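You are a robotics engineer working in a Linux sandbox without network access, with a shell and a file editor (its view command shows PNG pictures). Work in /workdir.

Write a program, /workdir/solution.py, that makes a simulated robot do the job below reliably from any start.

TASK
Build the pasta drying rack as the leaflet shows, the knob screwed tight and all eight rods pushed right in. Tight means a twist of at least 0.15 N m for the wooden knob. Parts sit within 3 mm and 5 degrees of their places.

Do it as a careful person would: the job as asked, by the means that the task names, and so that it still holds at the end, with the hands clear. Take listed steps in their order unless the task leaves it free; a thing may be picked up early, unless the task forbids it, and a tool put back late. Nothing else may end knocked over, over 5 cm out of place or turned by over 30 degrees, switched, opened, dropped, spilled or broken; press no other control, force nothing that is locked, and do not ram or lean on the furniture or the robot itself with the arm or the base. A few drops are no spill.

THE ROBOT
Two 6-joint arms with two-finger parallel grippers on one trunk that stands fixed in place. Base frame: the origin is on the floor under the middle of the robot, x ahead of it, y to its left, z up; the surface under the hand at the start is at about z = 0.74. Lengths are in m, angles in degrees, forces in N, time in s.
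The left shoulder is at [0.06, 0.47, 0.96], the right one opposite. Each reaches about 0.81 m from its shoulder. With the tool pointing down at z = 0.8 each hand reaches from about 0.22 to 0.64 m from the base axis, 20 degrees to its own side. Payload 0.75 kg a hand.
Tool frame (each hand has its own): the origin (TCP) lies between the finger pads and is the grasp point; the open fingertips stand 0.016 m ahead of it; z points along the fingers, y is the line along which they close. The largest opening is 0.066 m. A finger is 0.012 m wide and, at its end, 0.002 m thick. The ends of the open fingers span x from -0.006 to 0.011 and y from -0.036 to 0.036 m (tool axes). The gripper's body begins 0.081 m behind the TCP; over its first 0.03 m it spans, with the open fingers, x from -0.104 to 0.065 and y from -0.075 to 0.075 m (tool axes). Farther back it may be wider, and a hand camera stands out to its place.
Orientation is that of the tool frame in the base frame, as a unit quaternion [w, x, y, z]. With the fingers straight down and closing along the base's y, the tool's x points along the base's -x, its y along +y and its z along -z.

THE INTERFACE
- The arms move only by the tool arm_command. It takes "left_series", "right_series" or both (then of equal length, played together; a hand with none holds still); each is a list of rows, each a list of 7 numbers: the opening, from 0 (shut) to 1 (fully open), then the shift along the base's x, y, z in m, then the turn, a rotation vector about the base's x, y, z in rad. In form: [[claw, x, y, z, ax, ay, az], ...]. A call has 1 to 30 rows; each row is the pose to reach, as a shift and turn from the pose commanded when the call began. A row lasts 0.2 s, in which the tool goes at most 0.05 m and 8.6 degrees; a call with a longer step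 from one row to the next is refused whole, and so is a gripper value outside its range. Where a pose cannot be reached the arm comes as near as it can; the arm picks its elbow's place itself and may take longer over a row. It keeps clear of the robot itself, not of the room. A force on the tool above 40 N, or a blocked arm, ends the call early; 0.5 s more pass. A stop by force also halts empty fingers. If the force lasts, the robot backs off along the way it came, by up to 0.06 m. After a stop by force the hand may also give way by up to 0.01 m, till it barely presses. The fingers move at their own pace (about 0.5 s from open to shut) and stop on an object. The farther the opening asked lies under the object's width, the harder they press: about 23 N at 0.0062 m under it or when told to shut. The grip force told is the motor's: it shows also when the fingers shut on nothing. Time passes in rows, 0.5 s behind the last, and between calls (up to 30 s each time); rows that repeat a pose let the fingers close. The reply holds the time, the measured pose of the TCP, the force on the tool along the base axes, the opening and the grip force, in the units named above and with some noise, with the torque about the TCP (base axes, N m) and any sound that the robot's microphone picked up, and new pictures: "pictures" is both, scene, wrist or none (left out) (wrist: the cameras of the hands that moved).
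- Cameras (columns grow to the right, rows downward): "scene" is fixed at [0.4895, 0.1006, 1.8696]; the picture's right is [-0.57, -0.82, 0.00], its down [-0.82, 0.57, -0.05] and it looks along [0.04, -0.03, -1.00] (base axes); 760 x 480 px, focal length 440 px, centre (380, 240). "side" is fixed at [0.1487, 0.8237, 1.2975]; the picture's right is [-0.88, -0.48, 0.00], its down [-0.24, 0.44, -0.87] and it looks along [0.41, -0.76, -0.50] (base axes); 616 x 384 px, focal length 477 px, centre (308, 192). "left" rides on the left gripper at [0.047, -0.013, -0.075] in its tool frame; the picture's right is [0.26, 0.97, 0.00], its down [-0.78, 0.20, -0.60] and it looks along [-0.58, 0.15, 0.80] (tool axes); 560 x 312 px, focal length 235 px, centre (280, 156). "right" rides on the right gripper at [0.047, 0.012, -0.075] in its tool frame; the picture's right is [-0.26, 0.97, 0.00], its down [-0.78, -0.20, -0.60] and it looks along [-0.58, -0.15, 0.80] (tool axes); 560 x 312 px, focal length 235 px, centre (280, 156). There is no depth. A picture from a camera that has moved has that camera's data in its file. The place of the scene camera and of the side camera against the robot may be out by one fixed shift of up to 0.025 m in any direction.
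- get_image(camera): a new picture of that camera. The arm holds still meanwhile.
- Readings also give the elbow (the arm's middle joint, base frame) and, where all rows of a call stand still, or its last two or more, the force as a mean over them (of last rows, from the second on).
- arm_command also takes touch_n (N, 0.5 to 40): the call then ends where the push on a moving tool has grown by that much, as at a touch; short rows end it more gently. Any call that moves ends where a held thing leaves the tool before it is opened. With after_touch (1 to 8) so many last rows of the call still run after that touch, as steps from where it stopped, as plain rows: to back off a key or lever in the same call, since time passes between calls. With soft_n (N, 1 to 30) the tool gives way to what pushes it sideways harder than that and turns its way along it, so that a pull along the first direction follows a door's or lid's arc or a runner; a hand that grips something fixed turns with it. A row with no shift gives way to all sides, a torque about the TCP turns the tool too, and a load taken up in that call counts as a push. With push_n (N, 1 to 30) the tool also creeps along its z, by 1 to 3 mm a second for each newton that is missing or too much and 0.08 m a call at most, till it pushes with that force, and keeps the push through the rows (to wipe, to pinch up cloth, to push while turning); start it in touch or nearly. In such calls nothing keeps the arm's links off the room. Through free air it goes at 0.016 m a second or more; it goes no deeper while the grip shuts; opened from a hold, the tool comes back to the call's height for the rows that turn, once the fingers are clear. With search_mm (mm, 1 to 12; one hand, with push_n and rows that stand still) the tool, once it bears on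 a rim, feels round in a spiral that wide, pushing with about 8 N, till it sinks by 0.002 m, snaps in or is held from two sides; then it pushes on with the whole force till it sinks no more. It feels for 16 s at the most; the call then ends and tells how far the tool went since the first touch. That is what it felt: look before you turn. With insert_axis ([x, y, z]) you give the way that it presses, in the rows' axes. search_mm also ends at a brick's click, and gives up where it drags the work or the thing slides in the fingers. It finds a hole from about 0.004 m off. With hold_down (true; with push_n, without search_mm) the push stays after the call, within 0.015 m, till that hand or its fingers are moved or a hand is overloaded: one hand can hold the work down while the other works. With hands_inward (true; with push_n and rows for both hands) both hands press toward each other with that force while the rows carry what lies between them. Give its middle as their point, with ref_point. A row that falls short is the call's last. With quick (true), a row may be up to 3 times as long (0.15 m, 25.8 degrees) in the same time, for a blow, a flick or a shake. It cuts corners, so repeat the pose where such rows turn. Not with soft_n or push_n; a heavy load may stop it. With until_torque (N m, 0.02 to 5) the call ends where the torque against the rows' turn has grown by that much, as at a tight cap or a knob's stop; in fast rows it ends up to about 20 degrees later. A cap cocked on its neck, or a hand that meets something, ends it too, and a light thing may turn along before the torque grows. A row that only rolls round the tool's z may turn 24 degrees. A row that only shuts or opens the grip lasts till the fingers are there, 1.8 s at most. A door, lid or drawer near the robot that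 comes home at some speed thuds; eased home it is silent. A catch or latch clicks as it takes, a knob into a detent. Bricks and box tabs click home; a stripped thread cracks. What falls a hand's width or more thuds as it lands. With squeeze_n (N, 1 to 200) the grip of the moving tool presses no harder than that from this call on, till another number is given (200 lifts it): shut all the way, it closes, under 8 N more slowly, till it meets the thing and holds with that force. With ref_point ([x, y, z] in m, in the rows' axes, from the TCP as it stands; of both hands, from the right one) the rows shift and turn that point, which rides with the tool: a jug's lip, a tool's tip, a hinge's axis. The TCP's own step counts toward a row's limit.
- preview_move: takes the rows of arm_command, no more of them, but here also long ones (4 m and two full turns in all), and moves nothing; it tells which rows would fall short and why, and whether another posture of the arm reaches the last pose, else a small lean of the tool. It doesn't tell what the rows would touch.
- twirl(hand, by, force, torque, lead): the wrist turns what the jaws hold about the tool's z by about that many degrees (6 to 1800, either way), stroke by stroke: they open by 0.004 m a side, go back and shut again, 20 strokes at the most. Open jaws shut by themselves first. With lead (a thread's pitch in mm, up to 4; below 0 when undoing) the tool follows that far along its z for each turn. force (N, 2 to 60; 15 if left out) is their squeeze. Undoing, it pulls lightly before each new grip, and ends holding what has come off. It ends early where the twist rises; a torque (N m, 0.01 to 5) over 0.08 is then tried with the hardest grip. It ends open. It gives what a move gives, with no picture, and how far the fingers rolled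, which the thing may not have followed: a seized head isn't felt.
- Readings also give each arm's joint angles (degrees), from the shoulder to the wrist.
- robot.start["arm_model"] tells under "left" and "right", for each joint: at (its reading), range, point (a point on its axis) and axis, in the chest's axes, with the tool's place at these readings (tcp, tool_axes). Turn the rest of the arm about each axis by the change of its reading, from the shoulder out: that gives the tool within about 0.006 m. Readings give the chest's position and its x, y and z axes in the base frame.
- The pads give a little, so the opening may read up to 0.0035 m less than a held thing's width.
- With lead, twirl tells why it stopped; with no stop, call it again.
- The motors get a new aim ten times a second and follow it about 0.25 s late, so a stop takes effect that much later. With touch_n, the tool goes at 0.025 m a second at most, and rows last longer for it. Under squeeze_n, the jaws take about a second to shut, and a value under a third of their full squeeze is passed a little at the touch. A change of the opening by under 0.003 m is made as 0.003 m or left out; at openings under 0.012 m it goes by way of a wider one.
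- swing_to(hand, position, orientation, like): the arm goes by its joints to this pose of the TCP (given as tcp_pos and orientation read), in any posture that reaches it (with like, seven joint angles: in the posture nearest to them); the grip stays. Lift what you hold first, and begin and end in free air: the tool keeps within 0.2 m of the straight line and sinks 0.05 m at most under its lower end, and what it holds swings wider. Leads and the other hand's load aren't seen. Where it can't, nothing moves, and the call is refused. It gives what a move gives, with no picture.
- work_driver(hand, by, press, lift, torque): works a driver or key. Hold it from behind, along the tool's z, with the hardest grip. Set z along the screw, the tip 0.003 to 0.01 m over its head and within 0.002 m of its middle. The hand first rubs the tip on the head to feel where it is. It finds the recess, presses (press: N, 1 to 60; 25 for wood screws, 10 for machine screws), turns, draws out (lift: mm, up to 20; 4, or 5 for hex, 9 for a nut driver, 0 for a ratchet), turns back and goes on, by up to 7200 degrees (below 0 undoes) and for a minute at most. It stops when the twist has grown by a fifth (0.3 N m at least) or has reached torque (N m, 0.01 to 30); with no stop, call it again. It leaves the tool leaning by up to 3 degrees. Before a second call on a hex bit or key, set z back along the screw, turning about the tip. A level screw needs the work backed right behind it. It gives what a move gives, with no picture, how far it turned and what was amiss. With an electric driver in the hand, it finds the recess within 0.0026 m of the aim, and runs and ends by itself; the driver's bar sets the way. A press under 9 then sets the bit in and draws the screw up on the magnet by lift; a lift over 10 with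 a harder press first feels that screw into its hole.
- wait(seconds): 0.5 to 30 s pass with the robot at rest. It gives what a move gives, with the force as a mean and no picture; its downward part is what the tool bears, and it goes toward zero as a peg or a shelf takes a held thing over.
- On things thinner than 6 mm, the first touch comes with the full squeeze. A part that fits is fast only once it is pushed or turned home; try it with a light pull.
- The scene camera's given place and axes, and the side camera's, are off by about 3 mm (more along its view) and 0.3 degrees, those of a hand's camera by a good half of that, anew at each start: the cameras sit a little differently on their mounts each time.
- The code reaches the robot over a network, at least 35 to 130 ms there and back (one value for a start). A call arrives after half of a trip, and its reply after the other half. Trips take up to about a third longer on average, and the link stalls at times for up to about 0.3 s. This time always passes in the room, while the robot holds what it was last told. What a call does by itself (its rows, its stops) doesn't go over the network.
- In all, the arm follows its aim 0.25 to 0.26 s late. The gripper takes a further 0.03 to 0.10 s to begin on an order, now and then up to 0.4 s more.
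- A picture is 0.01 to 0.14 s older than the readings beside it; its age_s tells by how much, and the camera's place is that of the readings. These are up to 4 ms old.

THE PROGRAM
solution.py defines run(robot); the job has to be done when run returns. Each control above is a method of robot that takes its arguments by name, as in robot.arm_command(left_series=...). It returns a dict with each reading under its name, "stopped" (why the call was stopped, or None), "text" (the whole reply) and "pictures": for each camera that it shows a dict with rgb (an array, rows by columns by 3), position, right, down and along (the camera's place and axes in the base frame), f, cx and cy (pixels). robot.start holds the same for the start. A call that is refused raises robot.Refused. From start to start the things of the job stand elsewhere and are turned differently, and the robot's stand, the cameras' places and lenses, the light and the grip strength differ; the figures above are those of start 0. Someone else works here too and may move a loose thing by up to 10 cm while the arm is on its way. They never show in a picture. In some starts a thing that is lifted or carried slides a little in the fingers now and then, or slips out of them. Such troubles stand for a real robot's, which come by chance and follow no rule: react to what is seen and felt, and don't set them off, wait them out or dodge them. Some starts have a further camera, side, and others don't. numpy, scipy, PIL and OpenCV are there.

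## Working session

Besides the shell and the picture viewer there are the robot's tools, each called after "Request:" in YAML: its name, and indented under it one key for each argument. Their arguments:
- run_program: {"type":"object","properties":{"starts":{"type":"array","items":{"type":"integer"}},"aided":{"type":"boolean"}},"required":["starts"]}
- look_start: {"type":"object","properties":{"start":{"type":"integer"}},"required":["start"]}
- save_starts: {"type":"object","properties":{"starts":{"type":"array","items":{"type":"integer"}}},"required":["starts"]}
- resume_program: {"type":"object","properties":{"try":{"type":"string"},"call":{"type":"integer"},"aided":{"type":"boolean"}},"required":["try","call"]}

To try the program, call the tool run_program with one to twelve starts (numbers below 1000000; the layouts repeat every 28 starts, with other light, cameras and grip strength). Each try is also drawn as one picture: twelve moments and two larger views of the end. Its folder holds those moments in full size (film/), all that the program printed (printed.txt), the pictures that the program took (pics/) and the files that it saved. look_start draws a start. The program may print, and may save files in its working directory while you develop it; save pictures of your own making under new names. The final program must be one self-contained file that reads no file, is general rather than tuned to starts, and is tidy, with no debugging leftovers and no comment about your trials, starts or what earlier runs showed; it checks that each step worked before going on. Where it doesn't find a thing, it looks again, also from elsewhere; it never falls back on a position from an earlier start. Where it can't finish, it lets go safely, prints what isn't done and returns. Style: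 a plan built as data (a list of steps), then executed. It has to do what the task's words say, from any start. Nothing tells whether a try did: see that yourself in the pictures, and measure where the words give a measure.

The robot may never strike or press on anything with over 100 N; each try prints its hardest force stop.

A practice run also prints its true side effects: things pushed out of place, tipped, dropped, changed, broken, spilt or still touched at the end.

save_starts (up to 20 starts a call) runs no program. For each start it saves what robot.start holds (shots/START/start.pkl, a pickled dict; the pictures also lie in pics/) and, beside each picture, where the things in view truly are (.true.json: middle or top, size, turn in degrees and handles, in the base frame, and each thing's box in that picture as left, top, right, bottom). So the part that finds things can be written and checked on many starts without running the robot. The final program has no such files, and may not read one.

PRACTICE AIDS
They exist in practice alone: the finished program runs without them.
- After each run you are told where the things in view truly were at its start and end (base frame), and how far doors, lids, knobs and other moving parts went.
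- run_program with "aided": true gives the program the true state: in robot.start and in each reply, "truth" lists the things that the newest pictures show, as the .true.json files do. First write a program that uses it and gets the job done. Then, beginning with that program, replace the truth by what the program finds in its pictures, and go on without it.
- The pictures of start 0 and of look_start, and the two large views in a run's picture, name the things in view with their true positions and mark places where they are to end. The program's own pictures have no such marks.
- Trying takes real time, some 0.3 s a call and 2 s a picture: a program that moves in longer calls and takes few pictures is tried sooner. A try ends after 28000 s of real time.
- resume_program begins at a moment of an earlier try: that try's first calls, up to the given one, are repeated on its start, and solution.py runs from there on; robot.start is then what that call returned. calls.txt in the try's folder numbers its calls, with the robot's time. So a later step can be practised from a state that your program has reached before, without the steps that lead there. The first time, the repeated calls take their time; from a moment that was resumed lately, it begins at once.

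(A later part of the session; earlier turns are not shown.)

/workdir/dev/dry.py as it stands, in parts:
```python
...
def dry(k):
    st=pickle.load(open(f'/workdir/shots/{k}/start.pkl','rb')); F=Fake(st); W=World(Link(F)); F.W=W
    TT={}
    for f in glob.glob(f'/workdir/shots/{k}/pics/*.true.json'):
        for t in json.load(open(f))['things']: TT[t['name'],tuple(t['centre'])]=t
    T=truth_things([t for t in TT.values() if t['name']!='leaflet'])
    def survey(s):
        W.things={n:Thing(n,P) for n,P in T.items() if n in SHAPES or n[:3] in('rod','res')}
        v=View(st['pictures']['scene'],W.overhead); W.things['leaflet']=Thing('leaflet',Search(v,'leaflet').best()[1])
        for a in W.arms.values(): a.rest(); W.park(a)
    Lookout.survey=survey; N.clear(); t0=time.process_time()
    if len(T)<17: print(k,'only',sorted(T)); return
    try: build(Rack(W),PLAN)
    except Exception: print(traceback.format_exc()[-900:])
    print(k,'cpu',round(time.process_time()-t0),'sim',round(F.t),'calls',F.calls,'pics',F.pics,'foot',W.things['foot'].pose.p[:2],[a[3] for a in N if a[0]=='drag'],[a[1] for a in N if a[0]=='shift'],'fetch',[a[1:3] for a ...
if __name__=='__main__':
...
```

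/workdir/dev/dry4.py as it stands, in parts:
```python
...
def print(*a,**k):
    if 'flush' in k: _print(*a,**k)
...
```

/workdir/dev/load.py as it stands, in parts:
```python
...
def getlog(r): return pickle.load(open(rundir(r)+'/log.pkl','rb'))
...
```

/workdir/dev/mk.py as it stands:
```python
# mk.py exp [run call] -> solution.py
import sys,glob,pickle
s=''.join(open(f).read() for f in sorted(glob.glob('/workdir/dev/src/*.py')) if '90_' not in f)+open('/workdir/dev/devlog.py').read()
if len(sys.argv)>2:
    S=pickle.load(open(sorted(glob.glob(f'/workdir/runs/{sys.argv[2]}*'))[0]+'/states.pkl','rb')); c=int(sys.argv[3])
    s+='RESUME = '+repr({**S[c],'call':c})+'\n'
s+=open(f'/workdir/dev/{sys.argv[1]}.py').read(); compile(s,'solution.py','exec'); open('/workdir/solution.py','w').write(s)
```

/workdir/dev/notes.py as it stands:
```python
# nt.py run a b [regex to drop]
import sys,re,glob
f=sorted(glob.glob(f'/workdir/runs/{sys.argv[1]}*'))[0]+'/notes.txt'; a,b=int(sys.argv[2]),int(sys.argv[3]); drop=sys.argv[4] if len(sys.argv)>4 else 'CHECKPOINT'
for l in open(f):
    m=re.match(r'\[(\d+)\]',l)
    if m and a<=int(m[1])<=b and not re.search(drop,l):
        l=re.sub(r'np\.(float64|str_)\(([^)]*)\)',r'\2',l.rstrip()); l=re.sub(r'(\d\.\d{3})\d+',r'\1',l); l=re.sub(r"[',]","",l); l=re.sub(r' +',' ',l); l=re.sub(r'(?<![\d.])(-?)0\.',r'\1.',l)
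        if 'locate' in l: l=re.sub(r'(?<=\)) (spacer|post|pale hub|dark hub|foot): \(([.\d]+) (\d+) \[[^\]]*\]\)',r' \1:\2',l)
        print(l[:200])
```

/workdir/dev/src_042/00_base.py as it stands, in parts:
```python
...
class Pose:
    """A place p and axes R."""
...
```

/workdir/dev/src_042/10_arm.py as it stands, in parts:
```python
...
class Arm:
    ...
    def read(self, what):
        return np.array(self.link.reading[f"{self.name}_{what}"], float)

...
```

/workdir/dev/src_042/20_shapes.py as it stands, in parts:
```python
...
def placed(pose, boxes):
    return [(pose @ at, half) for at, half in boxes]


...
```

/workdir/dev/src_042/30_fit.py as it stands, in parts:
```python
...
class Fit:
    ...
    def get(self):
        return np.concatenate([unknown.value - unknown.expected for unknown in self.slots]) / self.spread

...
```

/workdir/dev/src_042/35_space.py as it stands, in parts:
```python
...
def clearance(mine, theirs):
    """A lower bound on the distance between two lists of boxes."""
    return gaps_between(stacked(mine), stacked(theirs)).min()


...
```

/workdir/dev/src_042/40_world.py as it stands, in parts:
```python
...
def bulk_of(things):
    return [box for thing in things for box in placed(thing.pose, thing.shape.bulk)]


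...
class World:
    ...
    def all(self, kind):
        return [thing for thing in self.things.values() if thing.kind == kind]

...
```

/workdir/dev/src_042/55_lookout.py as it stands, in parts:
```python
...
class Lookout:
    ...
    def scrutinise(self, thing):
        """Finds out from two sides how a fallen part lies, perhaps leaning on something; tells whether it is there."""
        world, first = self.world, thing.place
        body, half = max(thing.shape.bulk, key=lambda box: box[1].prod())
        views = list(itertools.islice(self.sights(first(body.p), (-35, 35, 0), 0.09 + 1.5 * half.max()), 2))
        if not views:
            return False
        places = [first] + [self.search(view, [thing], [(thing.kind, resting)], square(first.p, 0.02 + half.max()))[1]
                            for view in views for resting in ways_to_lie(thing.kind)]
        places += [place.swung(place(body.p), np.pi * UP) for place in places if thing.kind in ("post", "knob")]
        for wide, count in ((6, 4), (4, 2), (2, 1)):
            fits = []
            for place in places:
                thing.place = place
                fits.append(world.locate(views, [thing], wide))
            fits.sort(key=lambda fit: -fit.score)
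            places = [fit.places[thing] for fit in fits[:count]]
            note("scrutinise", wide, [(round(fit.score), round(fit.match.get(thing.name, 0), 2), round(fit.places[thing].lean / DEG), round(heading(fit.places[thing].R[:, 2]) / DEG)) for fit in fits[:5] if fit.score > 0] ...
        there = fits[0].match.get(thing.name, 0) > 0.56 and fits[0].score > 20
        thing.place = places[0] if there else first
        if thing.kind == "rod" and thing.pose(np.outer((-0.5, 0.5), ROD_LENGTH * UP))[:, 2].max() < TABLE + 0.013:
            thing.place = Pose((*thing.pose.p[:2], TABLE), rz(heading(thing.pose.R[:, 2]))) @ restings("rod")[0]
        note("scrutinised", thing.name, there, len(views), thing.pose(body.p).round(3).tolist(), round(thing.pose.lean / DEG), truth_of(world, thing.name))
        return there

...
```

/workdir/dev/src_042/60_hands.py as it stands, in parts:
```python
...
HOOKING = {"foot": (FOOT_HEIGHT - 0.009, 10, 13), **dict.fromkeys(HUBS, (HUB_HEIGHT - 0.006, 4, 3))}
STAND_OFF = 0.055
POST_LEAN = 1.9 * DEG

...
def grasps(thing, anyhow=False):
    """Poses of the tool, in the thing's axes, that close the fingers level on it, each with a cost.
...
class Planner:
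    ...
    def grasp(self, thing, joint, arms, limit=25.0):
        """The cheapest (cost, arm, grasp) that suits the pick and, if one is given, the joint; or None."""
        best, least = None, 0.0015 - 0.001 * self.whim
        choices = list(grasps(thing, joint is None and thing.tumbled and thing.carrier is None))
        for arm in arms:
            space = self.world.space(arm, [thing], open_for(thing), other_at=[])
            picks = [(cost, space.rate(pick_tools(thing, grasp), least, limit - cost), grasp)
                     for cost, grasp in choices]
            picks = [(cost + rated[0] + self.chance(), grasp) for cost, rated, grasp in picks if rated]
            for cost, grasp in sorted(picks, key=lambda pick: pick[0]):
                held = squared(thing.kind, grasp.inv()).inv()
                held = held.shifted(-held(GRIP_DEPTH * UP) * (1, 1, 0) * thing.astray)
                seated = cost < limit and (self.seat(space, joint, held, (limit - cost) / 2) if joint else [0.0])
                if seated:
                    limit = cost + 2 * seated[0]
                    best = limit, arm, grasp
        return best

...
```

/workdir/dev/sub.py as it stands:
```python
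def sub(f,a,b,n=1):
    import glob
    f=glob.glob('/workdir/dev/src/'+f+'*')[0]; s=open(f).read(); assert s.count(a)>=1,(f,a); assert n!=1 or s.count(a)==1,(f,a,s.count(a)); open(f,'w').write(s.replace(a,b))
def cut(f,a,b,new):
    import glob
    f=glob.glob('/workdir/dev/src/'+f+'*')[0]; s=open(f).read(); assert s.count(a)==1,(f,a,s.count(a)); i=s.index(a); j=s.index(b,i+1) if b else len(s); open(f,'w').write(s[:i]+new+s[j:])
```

```bash
cd /workdir; for s in 304 308 306; do echo == $s; python3 dev/notes.py 042_start$s 0 3000 'locate|settle|CHECKPOINT|vantage|misfit|enter|pushed|gauge|shortfall|review|ends|lasting|\] rest' | awk '/DROPPED/{f=1} f{print; n++} n>26{exit}' | cut -c1-210; done; python3 dev/tumb.py 042
```

```text
== 304
[813] DROPPED rod 8 [ .19 -.13 .99] ([.279 -.163 .938] -23.0 93)
[813] TROUBLE dropped
[823] search scene [(rod .95 [.638 -.586 .746]) (rod .96 [.701 -.574 .76])]
[823] search scene [(rod .92 [.259 -.583 .746]) (rod .93 [.494 -.575 .76])]
[823] search scene [(rod .92 [.259 -.583 .746]) (rod .92 [.266 -.573 .76])]
[825] search right [(rod .59 [.7 -.597 .746]) (rod .65 [.671 -.59 .76])]
[827] search right [(rod .64 [.527 -.594 .746]) (rod .64 [.532 -.59 .76])]
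[829] search right [(rod .93 [.262 -.589 .746]) (rod .86 [.265 -.58 .76])]
[831] search right [(rod .79 [.269 -.289 .746]) (rod .73 [.289 -.27 .76])]
[833] search right [(rod .8 [.535 -.206 .746]) (rod .76 [.517 -.281 .76])]
[835] search left [(rod .64 [.52 .336 .746]) (rod .6 [.523 -.046 .76])]
[837] search right [(rod .85 [.399 -.589 .746]) (rod .81 [.377 -.58 .76])]
[840] search right [(rod .62 [.655 -.221 .746]) (rod .62 [.647 -.182 .76])]
[842] search left [(rod .78 [.919 .12 .746]) (rod .77 [.748 .14 .76])]
[845] search left [(rod .87 [.319 .521 .746]) (rod .82 [.521 .386 .76])]
[847] search right [(rod .8 [.645 -.588 .746]) (rod .78 [.637 -.58 .76])]
[849] search left [(rod 1.05 [.67 .59 .746]) (rod 1.07 [.664 .581 .76])]
[853] search left [(rod .52 [.593 .686 .746])]
[853] search left [(rod .55 [.654 .652 .76])]
[853] search left [(rod .47 [.769 .675 .746])]
[853] search left [(rod .48 [.761 .679 .76])]
[853] scrutinise 6 [(36 .49 90 -180) (31 .48 84 138) (23 .48 89 45) (20 .49 88 47) (18 .47 89 -135)]
[853] scrutinise 4 [(42 .55 90 180) (34 .5 85 137) (26 .5 90 45) (22 .5 88 47)]
[853] scrutinise 2 [(39 .51 90 180) (34 .49 85 137)]
[853] scrutinised rod 8 False 2 [.664 .581 .76] 83 ([.358 .018 .938] -23.0 87)
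[857] search right [(rod .62 [.697 -.59 .746])]
[857] search right [(rod .59 [.686 -.583 .76])]
== 308
[634] DROPPED rod 2 [.29 .22 .99] ([.375 .164 .938] 147.0 93)
[634] TROUBLE dropped
[644] search scene [(rod 1.12 [.262 -.538 .746]) (rod 1.14 [.29 -.529 .76])]
[644] search scene [(rod .91 [.735 -.453 .746]) (rod .92 [.73 -.462 .76])]
[644] search scene [(rod .88 [.591 -.398 .746]) (rod .91 [.584 -.414 .76])]
[646] search right [(rod .84 [.261 -.555 .746]) (rod .84 [.267 -.548 .76])]
[649] search right [(rod .61 [.733 -.45 .746]) (rod .67 [.724 -.461 .76])]
[651] search right [(rod .66 [.583 -.414 .746]) (rod .65 [.576 -.379 .76])]
[653] search left [(rod .74 [.364 .324 .746]) (rod .76 [.355 .322 .76])]
[656] search left [(rod .88 [.22 -.071 .746]) (rod .99 [.294 -.054 .76])]
[658] search left [(rod .82 [.366 .557 .746]) (rod .8 [.358 .553 .76])]
[660] search right [(rod .78 [.584 -.348 .746]) (rod .78 [.568 -.345 .76])]
[662] search left [(rod .67 [.733 .05 .746]) (rod .62 [.754 .145 .76])]
[664] search left [(rod .6 [.768 .237 .746]) (rod .59 [.756 .201 .76])]
[666] search right [(rod .76 [.7 -.191 .746]) (rod .75 [.692 -.208 .76])]
[669] search right [(rod .77 [.579 -.465 .746]) (rod .8 [.562 -.427 .76])]
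[671] search right [(rod .69 [.832 -.554 .746]) (rod .67 [.837 -.546 .76])]
[675] search right [(rod .87 [.334 -.547 .746])]
[675] search right [(rod .88 [.289 -.535 .76])]
[675] search right [(rod .88 [.367 -.556 .746])]
[675] search right [(rod .83 [.316 -.557 .76])]
[675] scrutinise 6 [(44 .54 89 0) (37 .52 89 0) (34 .48 90 0) (34 .48 89 0) (32 .5 88 0)]
[675] scrutinise 4 [(43 .53 89 0) (42 .54 90 0) (39 .5 89 0) (38 .5 89 0)]
[675] scrutinise 2 [(44 .54 89 0) (41 .53 90 0)]
[675] scrutinised rod 2 False 2 [.29 -.529 .76] 83 ([.513 -.273 .76] -113.0 90)
[680] search right [(rod .62 [.288 -.129 .746])]
[680] search right [(rod .66 [.343 .004 .784])]
== 306
[758] DROPPED rod 5 [ .44 -.14 .99] ([.416 -.051 .938] 13.0 87)
[758] TROUBLE dropped
[769] search scene [(rod 1.41 [.384 -.17 .746]) (rod 1.41 [.386 -.166 .76])]
[769] search scene [(rod 1.08 [.756 -.588 .746]) (rod 1.11 [.754 -.582 .76])]
[769] search scene [(rod .93 [.926 -.509 .746]) (rod .95 [.926 -.507 .76])]
[771] search right [(rod 1.22 [.418 -.16 .746]) (rod 1.24 [.4 -.165 .76])]
[775] search right [(rod 1.24 [.412 -.16 .746])]
[775] search right [(rod 1.25 [.405 -.177 .76])]
[775] search right [(rod 1.05 [.405 -.171 .746])]
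[775] search right [(rod 1.03 [.402 -.18 .76])]
[775] scrutinise 6 [(86 .86 93 -57) (86 .85 85 124) (80 .86 93 -57) (73 .85 87 123) (69 .86 92 -58)]
[775] scrutinise 4 [(90 .87 95 -56) (89 .86 94 -57) (87 .86 86 123) (87 .88 86 123)]
[775] scrutinise 2 [(91 .87 95 -56) (90 .87 94 -57)]
[775] scrutinised rod 5 True 2 [.388 -.162 .767] 95 ([.388 -.163 .767] -151.0 94)
[775] fetch rod 5 2.3 right [-15.41 -.62 29.82] 50
[785] closed rod 5 11.7 29.8 [-8.8 1.09 -5.95] ([.389 -.162 .768] -150.0 93)
[823] STEP check rod 1 of the pale hub 1577.0 242
[832] STEP check rod 1 of the dark hub 1597.5 246
[860] closed rod 2 10.5 29.8 [-.96 .69 .49] ([.372 .012 .986] 149.0 93)
[875] STEP check rod 3 of the pale hub 1695.5 263
[883] STEP check rod 3 of the dark hub 1715.0 266
[910] closed rod 1 10.5 29.9 [-.56 -.4 -.94] ([.235 -.023 .986] -121.0 93)
[918] STEP check rod 2 of the pale hub 1786.9 280
[926] STEP check rod 2 of the dark hub 1807.1 286
[932] STEP check rod 4 of the pale hub 1815.4 290
[938] STEP check rod 4 of the dark hub 1826.9 293
[946] real 3120 cpu 297 sim 1846.9
042_start297 851 r open 10.7 tip -1.4 rod z 6 rodtilt 90 tilt 20 local [30.0, -2.0, 3.0]
042_start299 717 l open 0.0 tip 0.1 rod z 6 rodtilt 90 tilt 41 local [-21.0, -26.0, 35.0]
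042_start299 786 r open 10.6 tip -2.1 rod z 6 rodtilt 90 tilt 35 local [-14.0, 2.0, 24.0]
042_start301 752 l open 10.8 tip -2.8 rod z 6 rodtilt 90 tilt 10 local [-33.0, -21.0, 18.0]
042_start301 786 l open 10.8 tip 9.5 rod z 25 rodtilt 90 tilt 35 local [2.0, -1.0, 4.0]
042_start303 786 l open 10.6 tip -3.2 rod z 6 rodtilt 90 tilt 10 local [-4.0, -0.0, 12.0]
042_start303 862 l open 10.3 tip 10.4 rod z 25 rodtilt 89 tilt 10 local [-24.0, 1.0, 10.0]
042_start304 868 r open 0.0 tip -2.0 rod z 6 rodtilt 90 tilt 31 local [426.0, 354.0, -240.0]
042_start304 896 r open 0.0 tip -2.3 rod z 6 rodtilt 90 tilt 36 local [405.0, 350.0, -276.0]
042_start304 919 r open 0.0 tip -2.6 rod z 6 rodtilt 90 tilt 31 local [449.0, 353.0, -254.0]
042_start304 942 r open 0.0 tip -2.2 rod z 6 rodtilt 90 tilt 30 local [406.0, 354.0, -224.0]
042_start304 963 r open 0.0 tip -2.4 rod z 6 rodtilt 90 tilt 30 local [434.0, 341.0, -240.0]
042_start304 984 r open 0.0 tip -2.6 rod z 6 rodtilt 90 tilt 30 local [455.0, 341.0, -254.0]
042_start305 775 l open 10.8 tip -2.0 rod z 6 rodtilt 90 tilt 35 local [-22.0, -3.0, 30.0]
042_start306 785 r open 11.7 tip 11.1 rod z 27 rodtilt 94 tilt 50 local [-22.0, -1.0, 28.0]
042_start307 922 r open 10.7 tip -6.2 rod z 6 rodtilt 90 tilt 20 local [19.0, 2.0, 16.0]
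042_start308 775 r open 0.0 tip -6.3 rod z 20 rodtilt 90 tilt 10 local [-221.0, 283.0, -44.0]
042_start308 897 r open 0.0 tip -6.3 rod z 246 rodtilt 93 tilt 10 local [-21.0, 543.0, -239.0]
042_start308 915 r open 0.0 tip -6.3 rod z 246 rodtilt 93 tilt 10 local [-17.0, 543.0, -237.0]
042_start308 940 r open 0.0 tip 18.6 rod z 198 rodtilt 93 tilt 12 local [2.0, -558.0, -157.0]
042_start308 957 r open 0.0 tip -6.2 rod z 246 rodtilt 93 tilt 10 local [-16.0, 542.0, -239.0]
042_start308 974 r open 0.0 tip -6.0 rod z 246 rodtilt 93 tilt 10 local [-11.0, 543.0, -237.0]
042_start308 991 r open 0.0 tip -5.4 rod z 246 rodtilt 93 tilt 0 local [-51.0, 542.0, -234.0]
042_start308 1008 r open 0.0 tip -5.6 rod z 246 rodtilt 93 tilt 0 local [-44.0, 543.0, -232.0]
042_start314 532 r open 10.8 tip 10.0 rod z 23 rodtilt 102 tilt 0 local [11.0, -3.0, 7.0]
042_start321 930 l open 10.6 tip -1.8 rod z 6 rodtilt 90 tilt 10 local [19.0, 2.0, 10.0]
```

View /workdir/runs/042_start306/film.png

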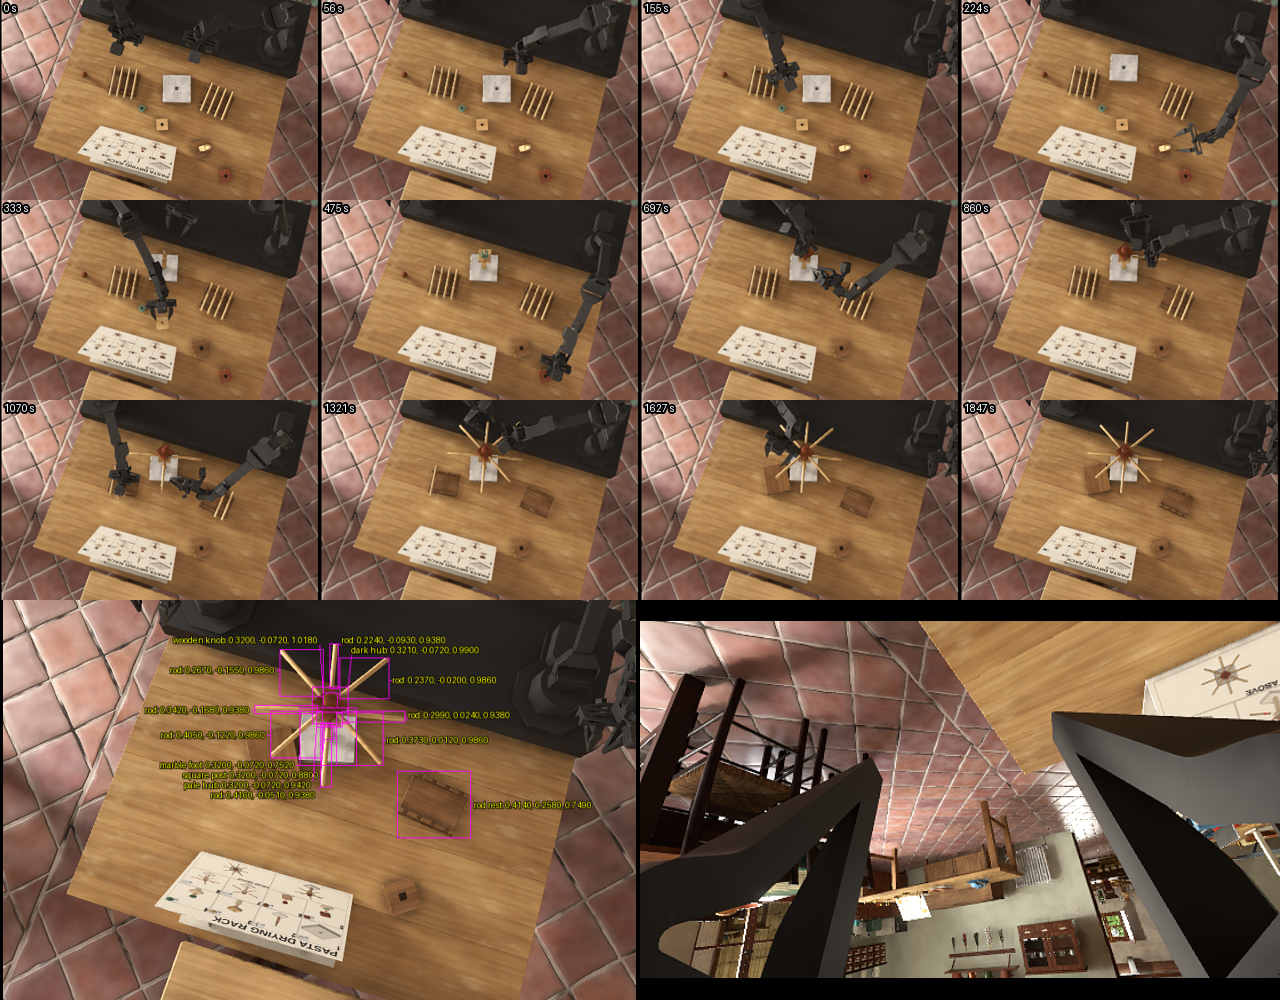

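```bash
cd /workdir; cat > /tmp/t.py <<'EOF'
exec(open('/workdir/dev/load.py').read())
L=getlog('042_start306'); last=None
for i,(n,k,r) in enumerate(L):
    for t in r.get('truth',[]):
        if t['name']=='rod rest' and t['centre'][1]<0:
            s=(tuple(np.round(t['centre'],2)),round(t.get('tilt',0)/3))
            if s!=last: print(i,n,t['centre'],t.get('tilt'),t.get('turn'))
            last=s
EOF
python3 /tmp/t.py; cat dev/pics.py
```

```text
0 start [0.466, -0.257, 0.749] 0 None
620 arm_command [0.466, -0.253, 0.749] 0 None
785 arm_command [0.489, -0.209, 0.75] 0 None
786 arm_command [0.484, -0.211, 0.789] 6 None
792 arm_command [0.438, -0.214, 1.135] 133 None
793 arm_command [0.528, -0.168, 1.047] 91 None
796 arm_command [0.517, -0.153, 1.058] 90 None
797 arm_command [0.532, -0.16, 1.058] 90 None
798 arm_command [0.528, -0.158, 1.066] 90 None
799 arm_command [0.516, -0.152, 1.058] 90 None
800 arm_command [0.533, -0.162, 1.059] 90 None
801 arm_command [0.529, -0.159, 1.066] 90 None
802 arm_command [0.516, -0.152, 1.059] 90 None
805 arm_command [0.532, -0.161, 1.06] 90 None
806 arm_command [0.526, -0.159, 1.07] 90 None
807 arm_command [0.514, -0.151, 1.059] 90 None
808 arm_command [0.529, -0.16, 1.062] 90 None
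809 arm_command [0.527, -0.158, 1.067] 90 None
810 arm_command [0.514, -0.152, 1.06] 90 None
813 arm_command [0.498, -0.142, 1.057] 90 None
816 arm_command [0.487, -0.136, 1.057] 90 None
819 arm_command [0.496, -0.142, 1.048] 91 None
820 arm_command [0.423, -0.16, 0.792] 155 None
821 arm_command [0.424, -0.197, 0.749] 180 None
# pics.py run cols scale call[:camera][:x0,y0,x1,y1]...
from load import *
L=getlog(sys.argv[1]); sc=float(sys.argv[3]); ims=[]
for a in sys.argv[4:]:
    a=a.split(':'); P=L[int(a[0])][2]['pictures']
    for c,p in P.items():
        if len(a)>1 and a[1] and a[1]!=c: continue
        im=dec(p)['rgb'][...,::-1]
        if len(a)>2: x0,y0,x1,y1=map(int,a[2].split(',')); im=im[y0:y1,x0:x1]
        im=cv2.resize(im,None,fx=sc,fy=sc,interpolation=cv2.INTER_CUBIC if sc>1 else cv2.INTER_AREA); cv2.putText(im,f'{a[0]} {c}',(5,18),0,.6,(0,255,255),2); ims.append(im)
sheet(ims,int(sys.argv[2]))
```

```bash
cd /workdir; grep -h -B1 "scrutinised rod" runs/042_*/notes.txt | sed -e 's/np.float64//g' | grep -v "^--" | cut -c1-100 | paste - - | awk '{$1="";print}' | cut -c1-190 | sort | uniq | head -40; grep -n "def clearance" -A12 dev/src/35_space.py; python3 dev/notes.py 042_start299 640 790 'locate|settle|CHECKPOINT|vantage|misfit|enter|pushed|gauge|shortfall|review|lasting|\] rest|search' | cut -c1-170 | head -30
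```

```text
 scrutinise 2 [(102, 0.92, 87, 40), (100, 0.9, 92, -141)] [766] scrutinised rod 1 True 2 [0.297, 0.147, 0.746] 90 ([0.275, 0.166, 0.746], -51.0, 90)
 scrutinise 2 [(27, 0.46, 87, -92), (25, 0.47, 90, 57)] [680] scrutinised rod 2 False 2 [0.294, -0.054, 0.76] 83 ([0.267, -0.001, 0.938], -34.0, 93)
 scrutinise 2 [(32, 0.43, 90, 91), (28, 0.41, 92, -90)] [766] scrutinised rod 3 False 2 [0.691, -0.393, 0.746] 90 ([0.537, -0.276, 0.76], -93.0, 90)
 scrutinise 2 [(32, 0.5, 90, -180), (29, 0.43, 80, 95)] [684] scrutinised rod 2 False 2 [0.73, -0.462, 0.76] 83 ([0.513, -0.273, 0.76], -113.0, 90)
 scrutinise 2 [(39, 0.51, 90, 180), (34, 0.49, 85, 137)] [853] scrutinised rod 8 False 2 [0.664, 0.581, 0.76] 83 ([0.358, 0.018, 0.938], -23.0, 87)
 scrutinise 2 [(44, 0.54, 89, 0), (41, 0.53, 90, 0)] [675] scrutinised rod 2 False 2 [0.29, -0.529, 0.76] 83 ([0.513, -0.273, 0.76], -113.0, 90)
 scrutinise 2 [(46, 0.54, 90, 1), (41, 0.51, 91, -179)] [762] scrutinised rod 3 False 2 [0.656, -0.488, 0.746] 90 ([0.537, -0.276, 0.76], -93.0, 90)
 scrutinise 2 [(48, 0.61, 90, 0), (48, 0.61, 90, -180)] [857] scrutinised rod 8 True 2 [0.693, -0.605, 0.746] 90 ([0.41, -0.11, 0.938], 67.0, 93)
 scrutinise 2 [(50, 0.53, 83, 94), (50, 0.54, 84, 94)] [758] scrutinised rod 3 False 2 [0.538, -0.41, 0.76] 83 ([0.537, -0.276, 0.76], -93.0, 90)
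 scrutinise 2 [(51, 0.61, 90, 0), (49, 0.6, 90, 0)] [766] scrutinised rod 2 True 2 [0.259, -0.559, 0.746] 90 ([0.513, -0.273, 0.76], -113.0, 90)
 scrutinise 2 [(52, 0.53, 85, -92), (50, 0.52, 86, -92)] [688] scrutinised rod 2 False 2 [0.584, -0.414, 0.76] 83 ([0.513, -0.273, 0.76], -113.0, 90)
 scrutinise 2 [(52, 0.62, 90, 68), (51, 0.61, 90, -112)] [702] scrutinised rod 3 True 2 [0.544, -0.024, 0.746] 90 ([0.543, -0.026, 0.746], -23.0, 90)
 scrutinise 2 [(66, 0.76, 89, -162), (64, 0.75, 86, -161)] [840] scrutinised rod 5 True 2 [0.514, -0.124, 0.746] 90 ([0.515, -0.141, 0.746], -73.0, 90)
 scrutinise 2 [(68, 0.77, 90, -51), (65, 0.74, 90, 129)] [754] scrutinised rod 4 True 2 [0.255, 0.231, 0.746] 90 ([0.248, 0.232, 0.746], 39.0, 90)
 scrutinise 2 [(71, 0.81, 89, 167), (69, 0.8, 90, 167)] [909] scrutinised rod 5 True 2 [0.41, -0.122, 0.746] 90 ([0.408, -0.131, 0.746], 77.0, 90)
 scrutinise 2 [(79, 0.88, 91, -16), (78, 0.87, 90, 164)] [921] scrutinised rod 4 True 2 [0.609, 0.28, 0.746] 90 ([0.591, 0.296, 0.746], -106.0, 90)
 scrutinise 2 [(84, 0.76, 91, 34), (83, 0.75, 89, -146)] [777] scrutinised rod 1 True 2 [0.424, 0.286, 0.764] 91 ([0.421, 0.284, 0.765], -55.0, 90)
 scrutinise 2 [(87, 0.75, 102, -172), (85, 0.73, 102, -172)] [521] scrutinised rod 7 True 2 [0.277, -0.106, 0.772] 102 ([0.273, -0.105, 0.763], -87.0, 102)
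 scrutinise 2 [(87, 0.84, 101, 103), (86, 0.85, 101, 103)] [770] scrutinised rod 3 True 2 [0.322, 0.222, 0.762] 101 ([0.32, 0.224, 0.761], 5.0, 101)
 scrutinise 2 [(91, 0.87, 95, -56), (90, 0.87, 94, -57)] [775] scrutinised rod 5 True 2 [0.388, -0.162, 0.767] 95 ([0.388, -0.163, 0.767], -151.0, 94)
 scrutinise 2 [(94, 0.87, 90, 0), (93, 0.87, 90, -180)] [812] scrutinised rod 4 True 2 [0.474, 0.325, 0.765] 90 ([0.472, 0.326, 0.765], 91.0, 90)
 scrutinise 2 [(98, 0.96, 90, -49), (96, 0.95, 90, -49)] [743] scrutinised rod 1 True 2 [0.331, 0.135, 0.746] 90 ([0.328, 0.134, 0.746], 41.0, 90)
56:def clearance(mine, theirs):
57-    """A lower bound on the distance between two lists of boxes."""
58-    return gaps_between(stacked(mine), stacked(theirs)).min()
59-
60-
61-class Space:
62-    """The room that one arm has, with its fingers at an opening and perhaps a load."""
63-
64-    SWEEP = np.array([0.65, 0.65, 0.5, 0.25, 0.3, 0.15])
65-
66-    def __init__(self, arm, opening, obstacles, load=()):
67-        self.arm = arm
68-        self.kit = stacked([(at, half + 0.006) for at, half in HAND_BODY] + finger_boxes(opening) + list(load))
[640] ends rod 6 -1 .2 False
[663] fetch rod 3 .3 left [-8. -. 25.] 0
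[667] ends rod 3 -1 .1 False
[669] ends rod 3 0 .0 False
[672] closed rod 3 10.6 33.0 [ .1 -.57 -.61] ([.373 .318 .76] -95.0 90)
[683] DROPPED rod 3 [.38 .05 .99] ([.414 -.049 .938] 100.0 87)
[683] TROUBLE dropped
[702] scrutinise 6 [(51 .61 90 -112) (46 .59 89 68) (46 .61 91 68) (44 .58 86 -113) (34 .53 86 -113)]
[702] scrutinise 4 [(51 .62 90 -112) (50 .61 90 68) (48 .63 94 67) (48 .6 88 -113)]
[702] scrutinise 2 [(52 .62 90 68) (51 .61 90 -112)]
[702] scrutinised rod 3 True 2 [.544 -.024 .746] 90 ([.543 -.026 .746] -23.0 90)
[702] shift rod 3
[705] ends rod 3 0 .0 False
[707] ends rod 3 0 .0 False
[717] closed rod 3 .0 25.2 [ 8.5 -7.11 2.34] ([.556 -.031 .746] -10.0 90)
[718] TROUBLE the fingers did not close on the rod 3
[728] fetch rod 4 1.6 left [ -8. -. -25.] 0
[731] ends rod 4 -1 .2 False
[733] ends rod 4 0 .0 False
[736] closed rod 4 10.6 33.6 [.11 .48 .18] ([.377 .359 .76] -95.0 90)
[745] ends rod 4 0 .0 False
[773] STEP push rod 2 into the dark hub 1480.8 203
[773] fetch rod 3 2.0 right [-17.32 . -29.62] 35
[776] ends rod 3 6 1.2 False
[778] ends rod 3 7 .4 False
[786] closed rod 3 10.6 32.5 [-1.91 2.01 -5.29] ([.55 -.03 .746] 171.0 90)
```

```bash
cd /workdir/dev && cat > /tmp/e1.py <<'EOF'
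from sub import *
sub('55_','''fits[0].match.get(thing.name, 0) > 0.56 and''','''fits[0].match.get(thing.name, 0) > (0.68 if thing.kind == "rod" else 0.56) and''')
sub('60_','''        choices = list(grasps(thing, joint is None and thing.tumbled and thing.carrier is None))
''','''        choices = list(grasps(thing, joint is None and thing.tumbled and thing.carrier is None))
        if thing.astray:
            rails = [box for rest in self.world.all("rest") for box in bulk_of([rest])[1:]]
            choices = [(cost + 8 * (clearance(placed(thing.pose @ grasp, [BETWEEN_TIPS]), rails) < 0.003), grasp)
                       for cost, grasp in choices]
''')
sub('60_','''STAND_OFF = 0.055
''','''BETWEEN_TIPS = Pose((0, 0, 0.019)), np.array([0.008, 0.016, 0.013])
STAND_OFF = 0.055
''')
EOF
PYTHONPATH=. python3 /tmp/e1.py; cd ..; export OMP_NUM_THREADS=1; (timeout 550 python3 dev/dry4.py "[7]" "[3,5]" 2>&1 | cut -c1-220) & (timeout 550 python3 dev/dry4.py "[3]" "range(2)" 2>&1 | cut -c1-220); wait; python3 dev/mk.py full; cp -r dev/src dev/src_043
```

```text
3 0 at 7 ([0.25, -0.17], -53) True 8 [] ['rod 1'] [] set() 36
3 1 at 4 ([0.25, -0.24], 75) True 8 [] ['rod 6'] [] set() 34
7 3 at 3 ([0.23, 0.14], 79) True 8 [] ['rod 3'] [] set() 42
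7 5 at 3 ([0.32, 0.18], -4) True 8 [] ['rod 3'] [] {'there is no place to put the rod 3 down'} 42
```

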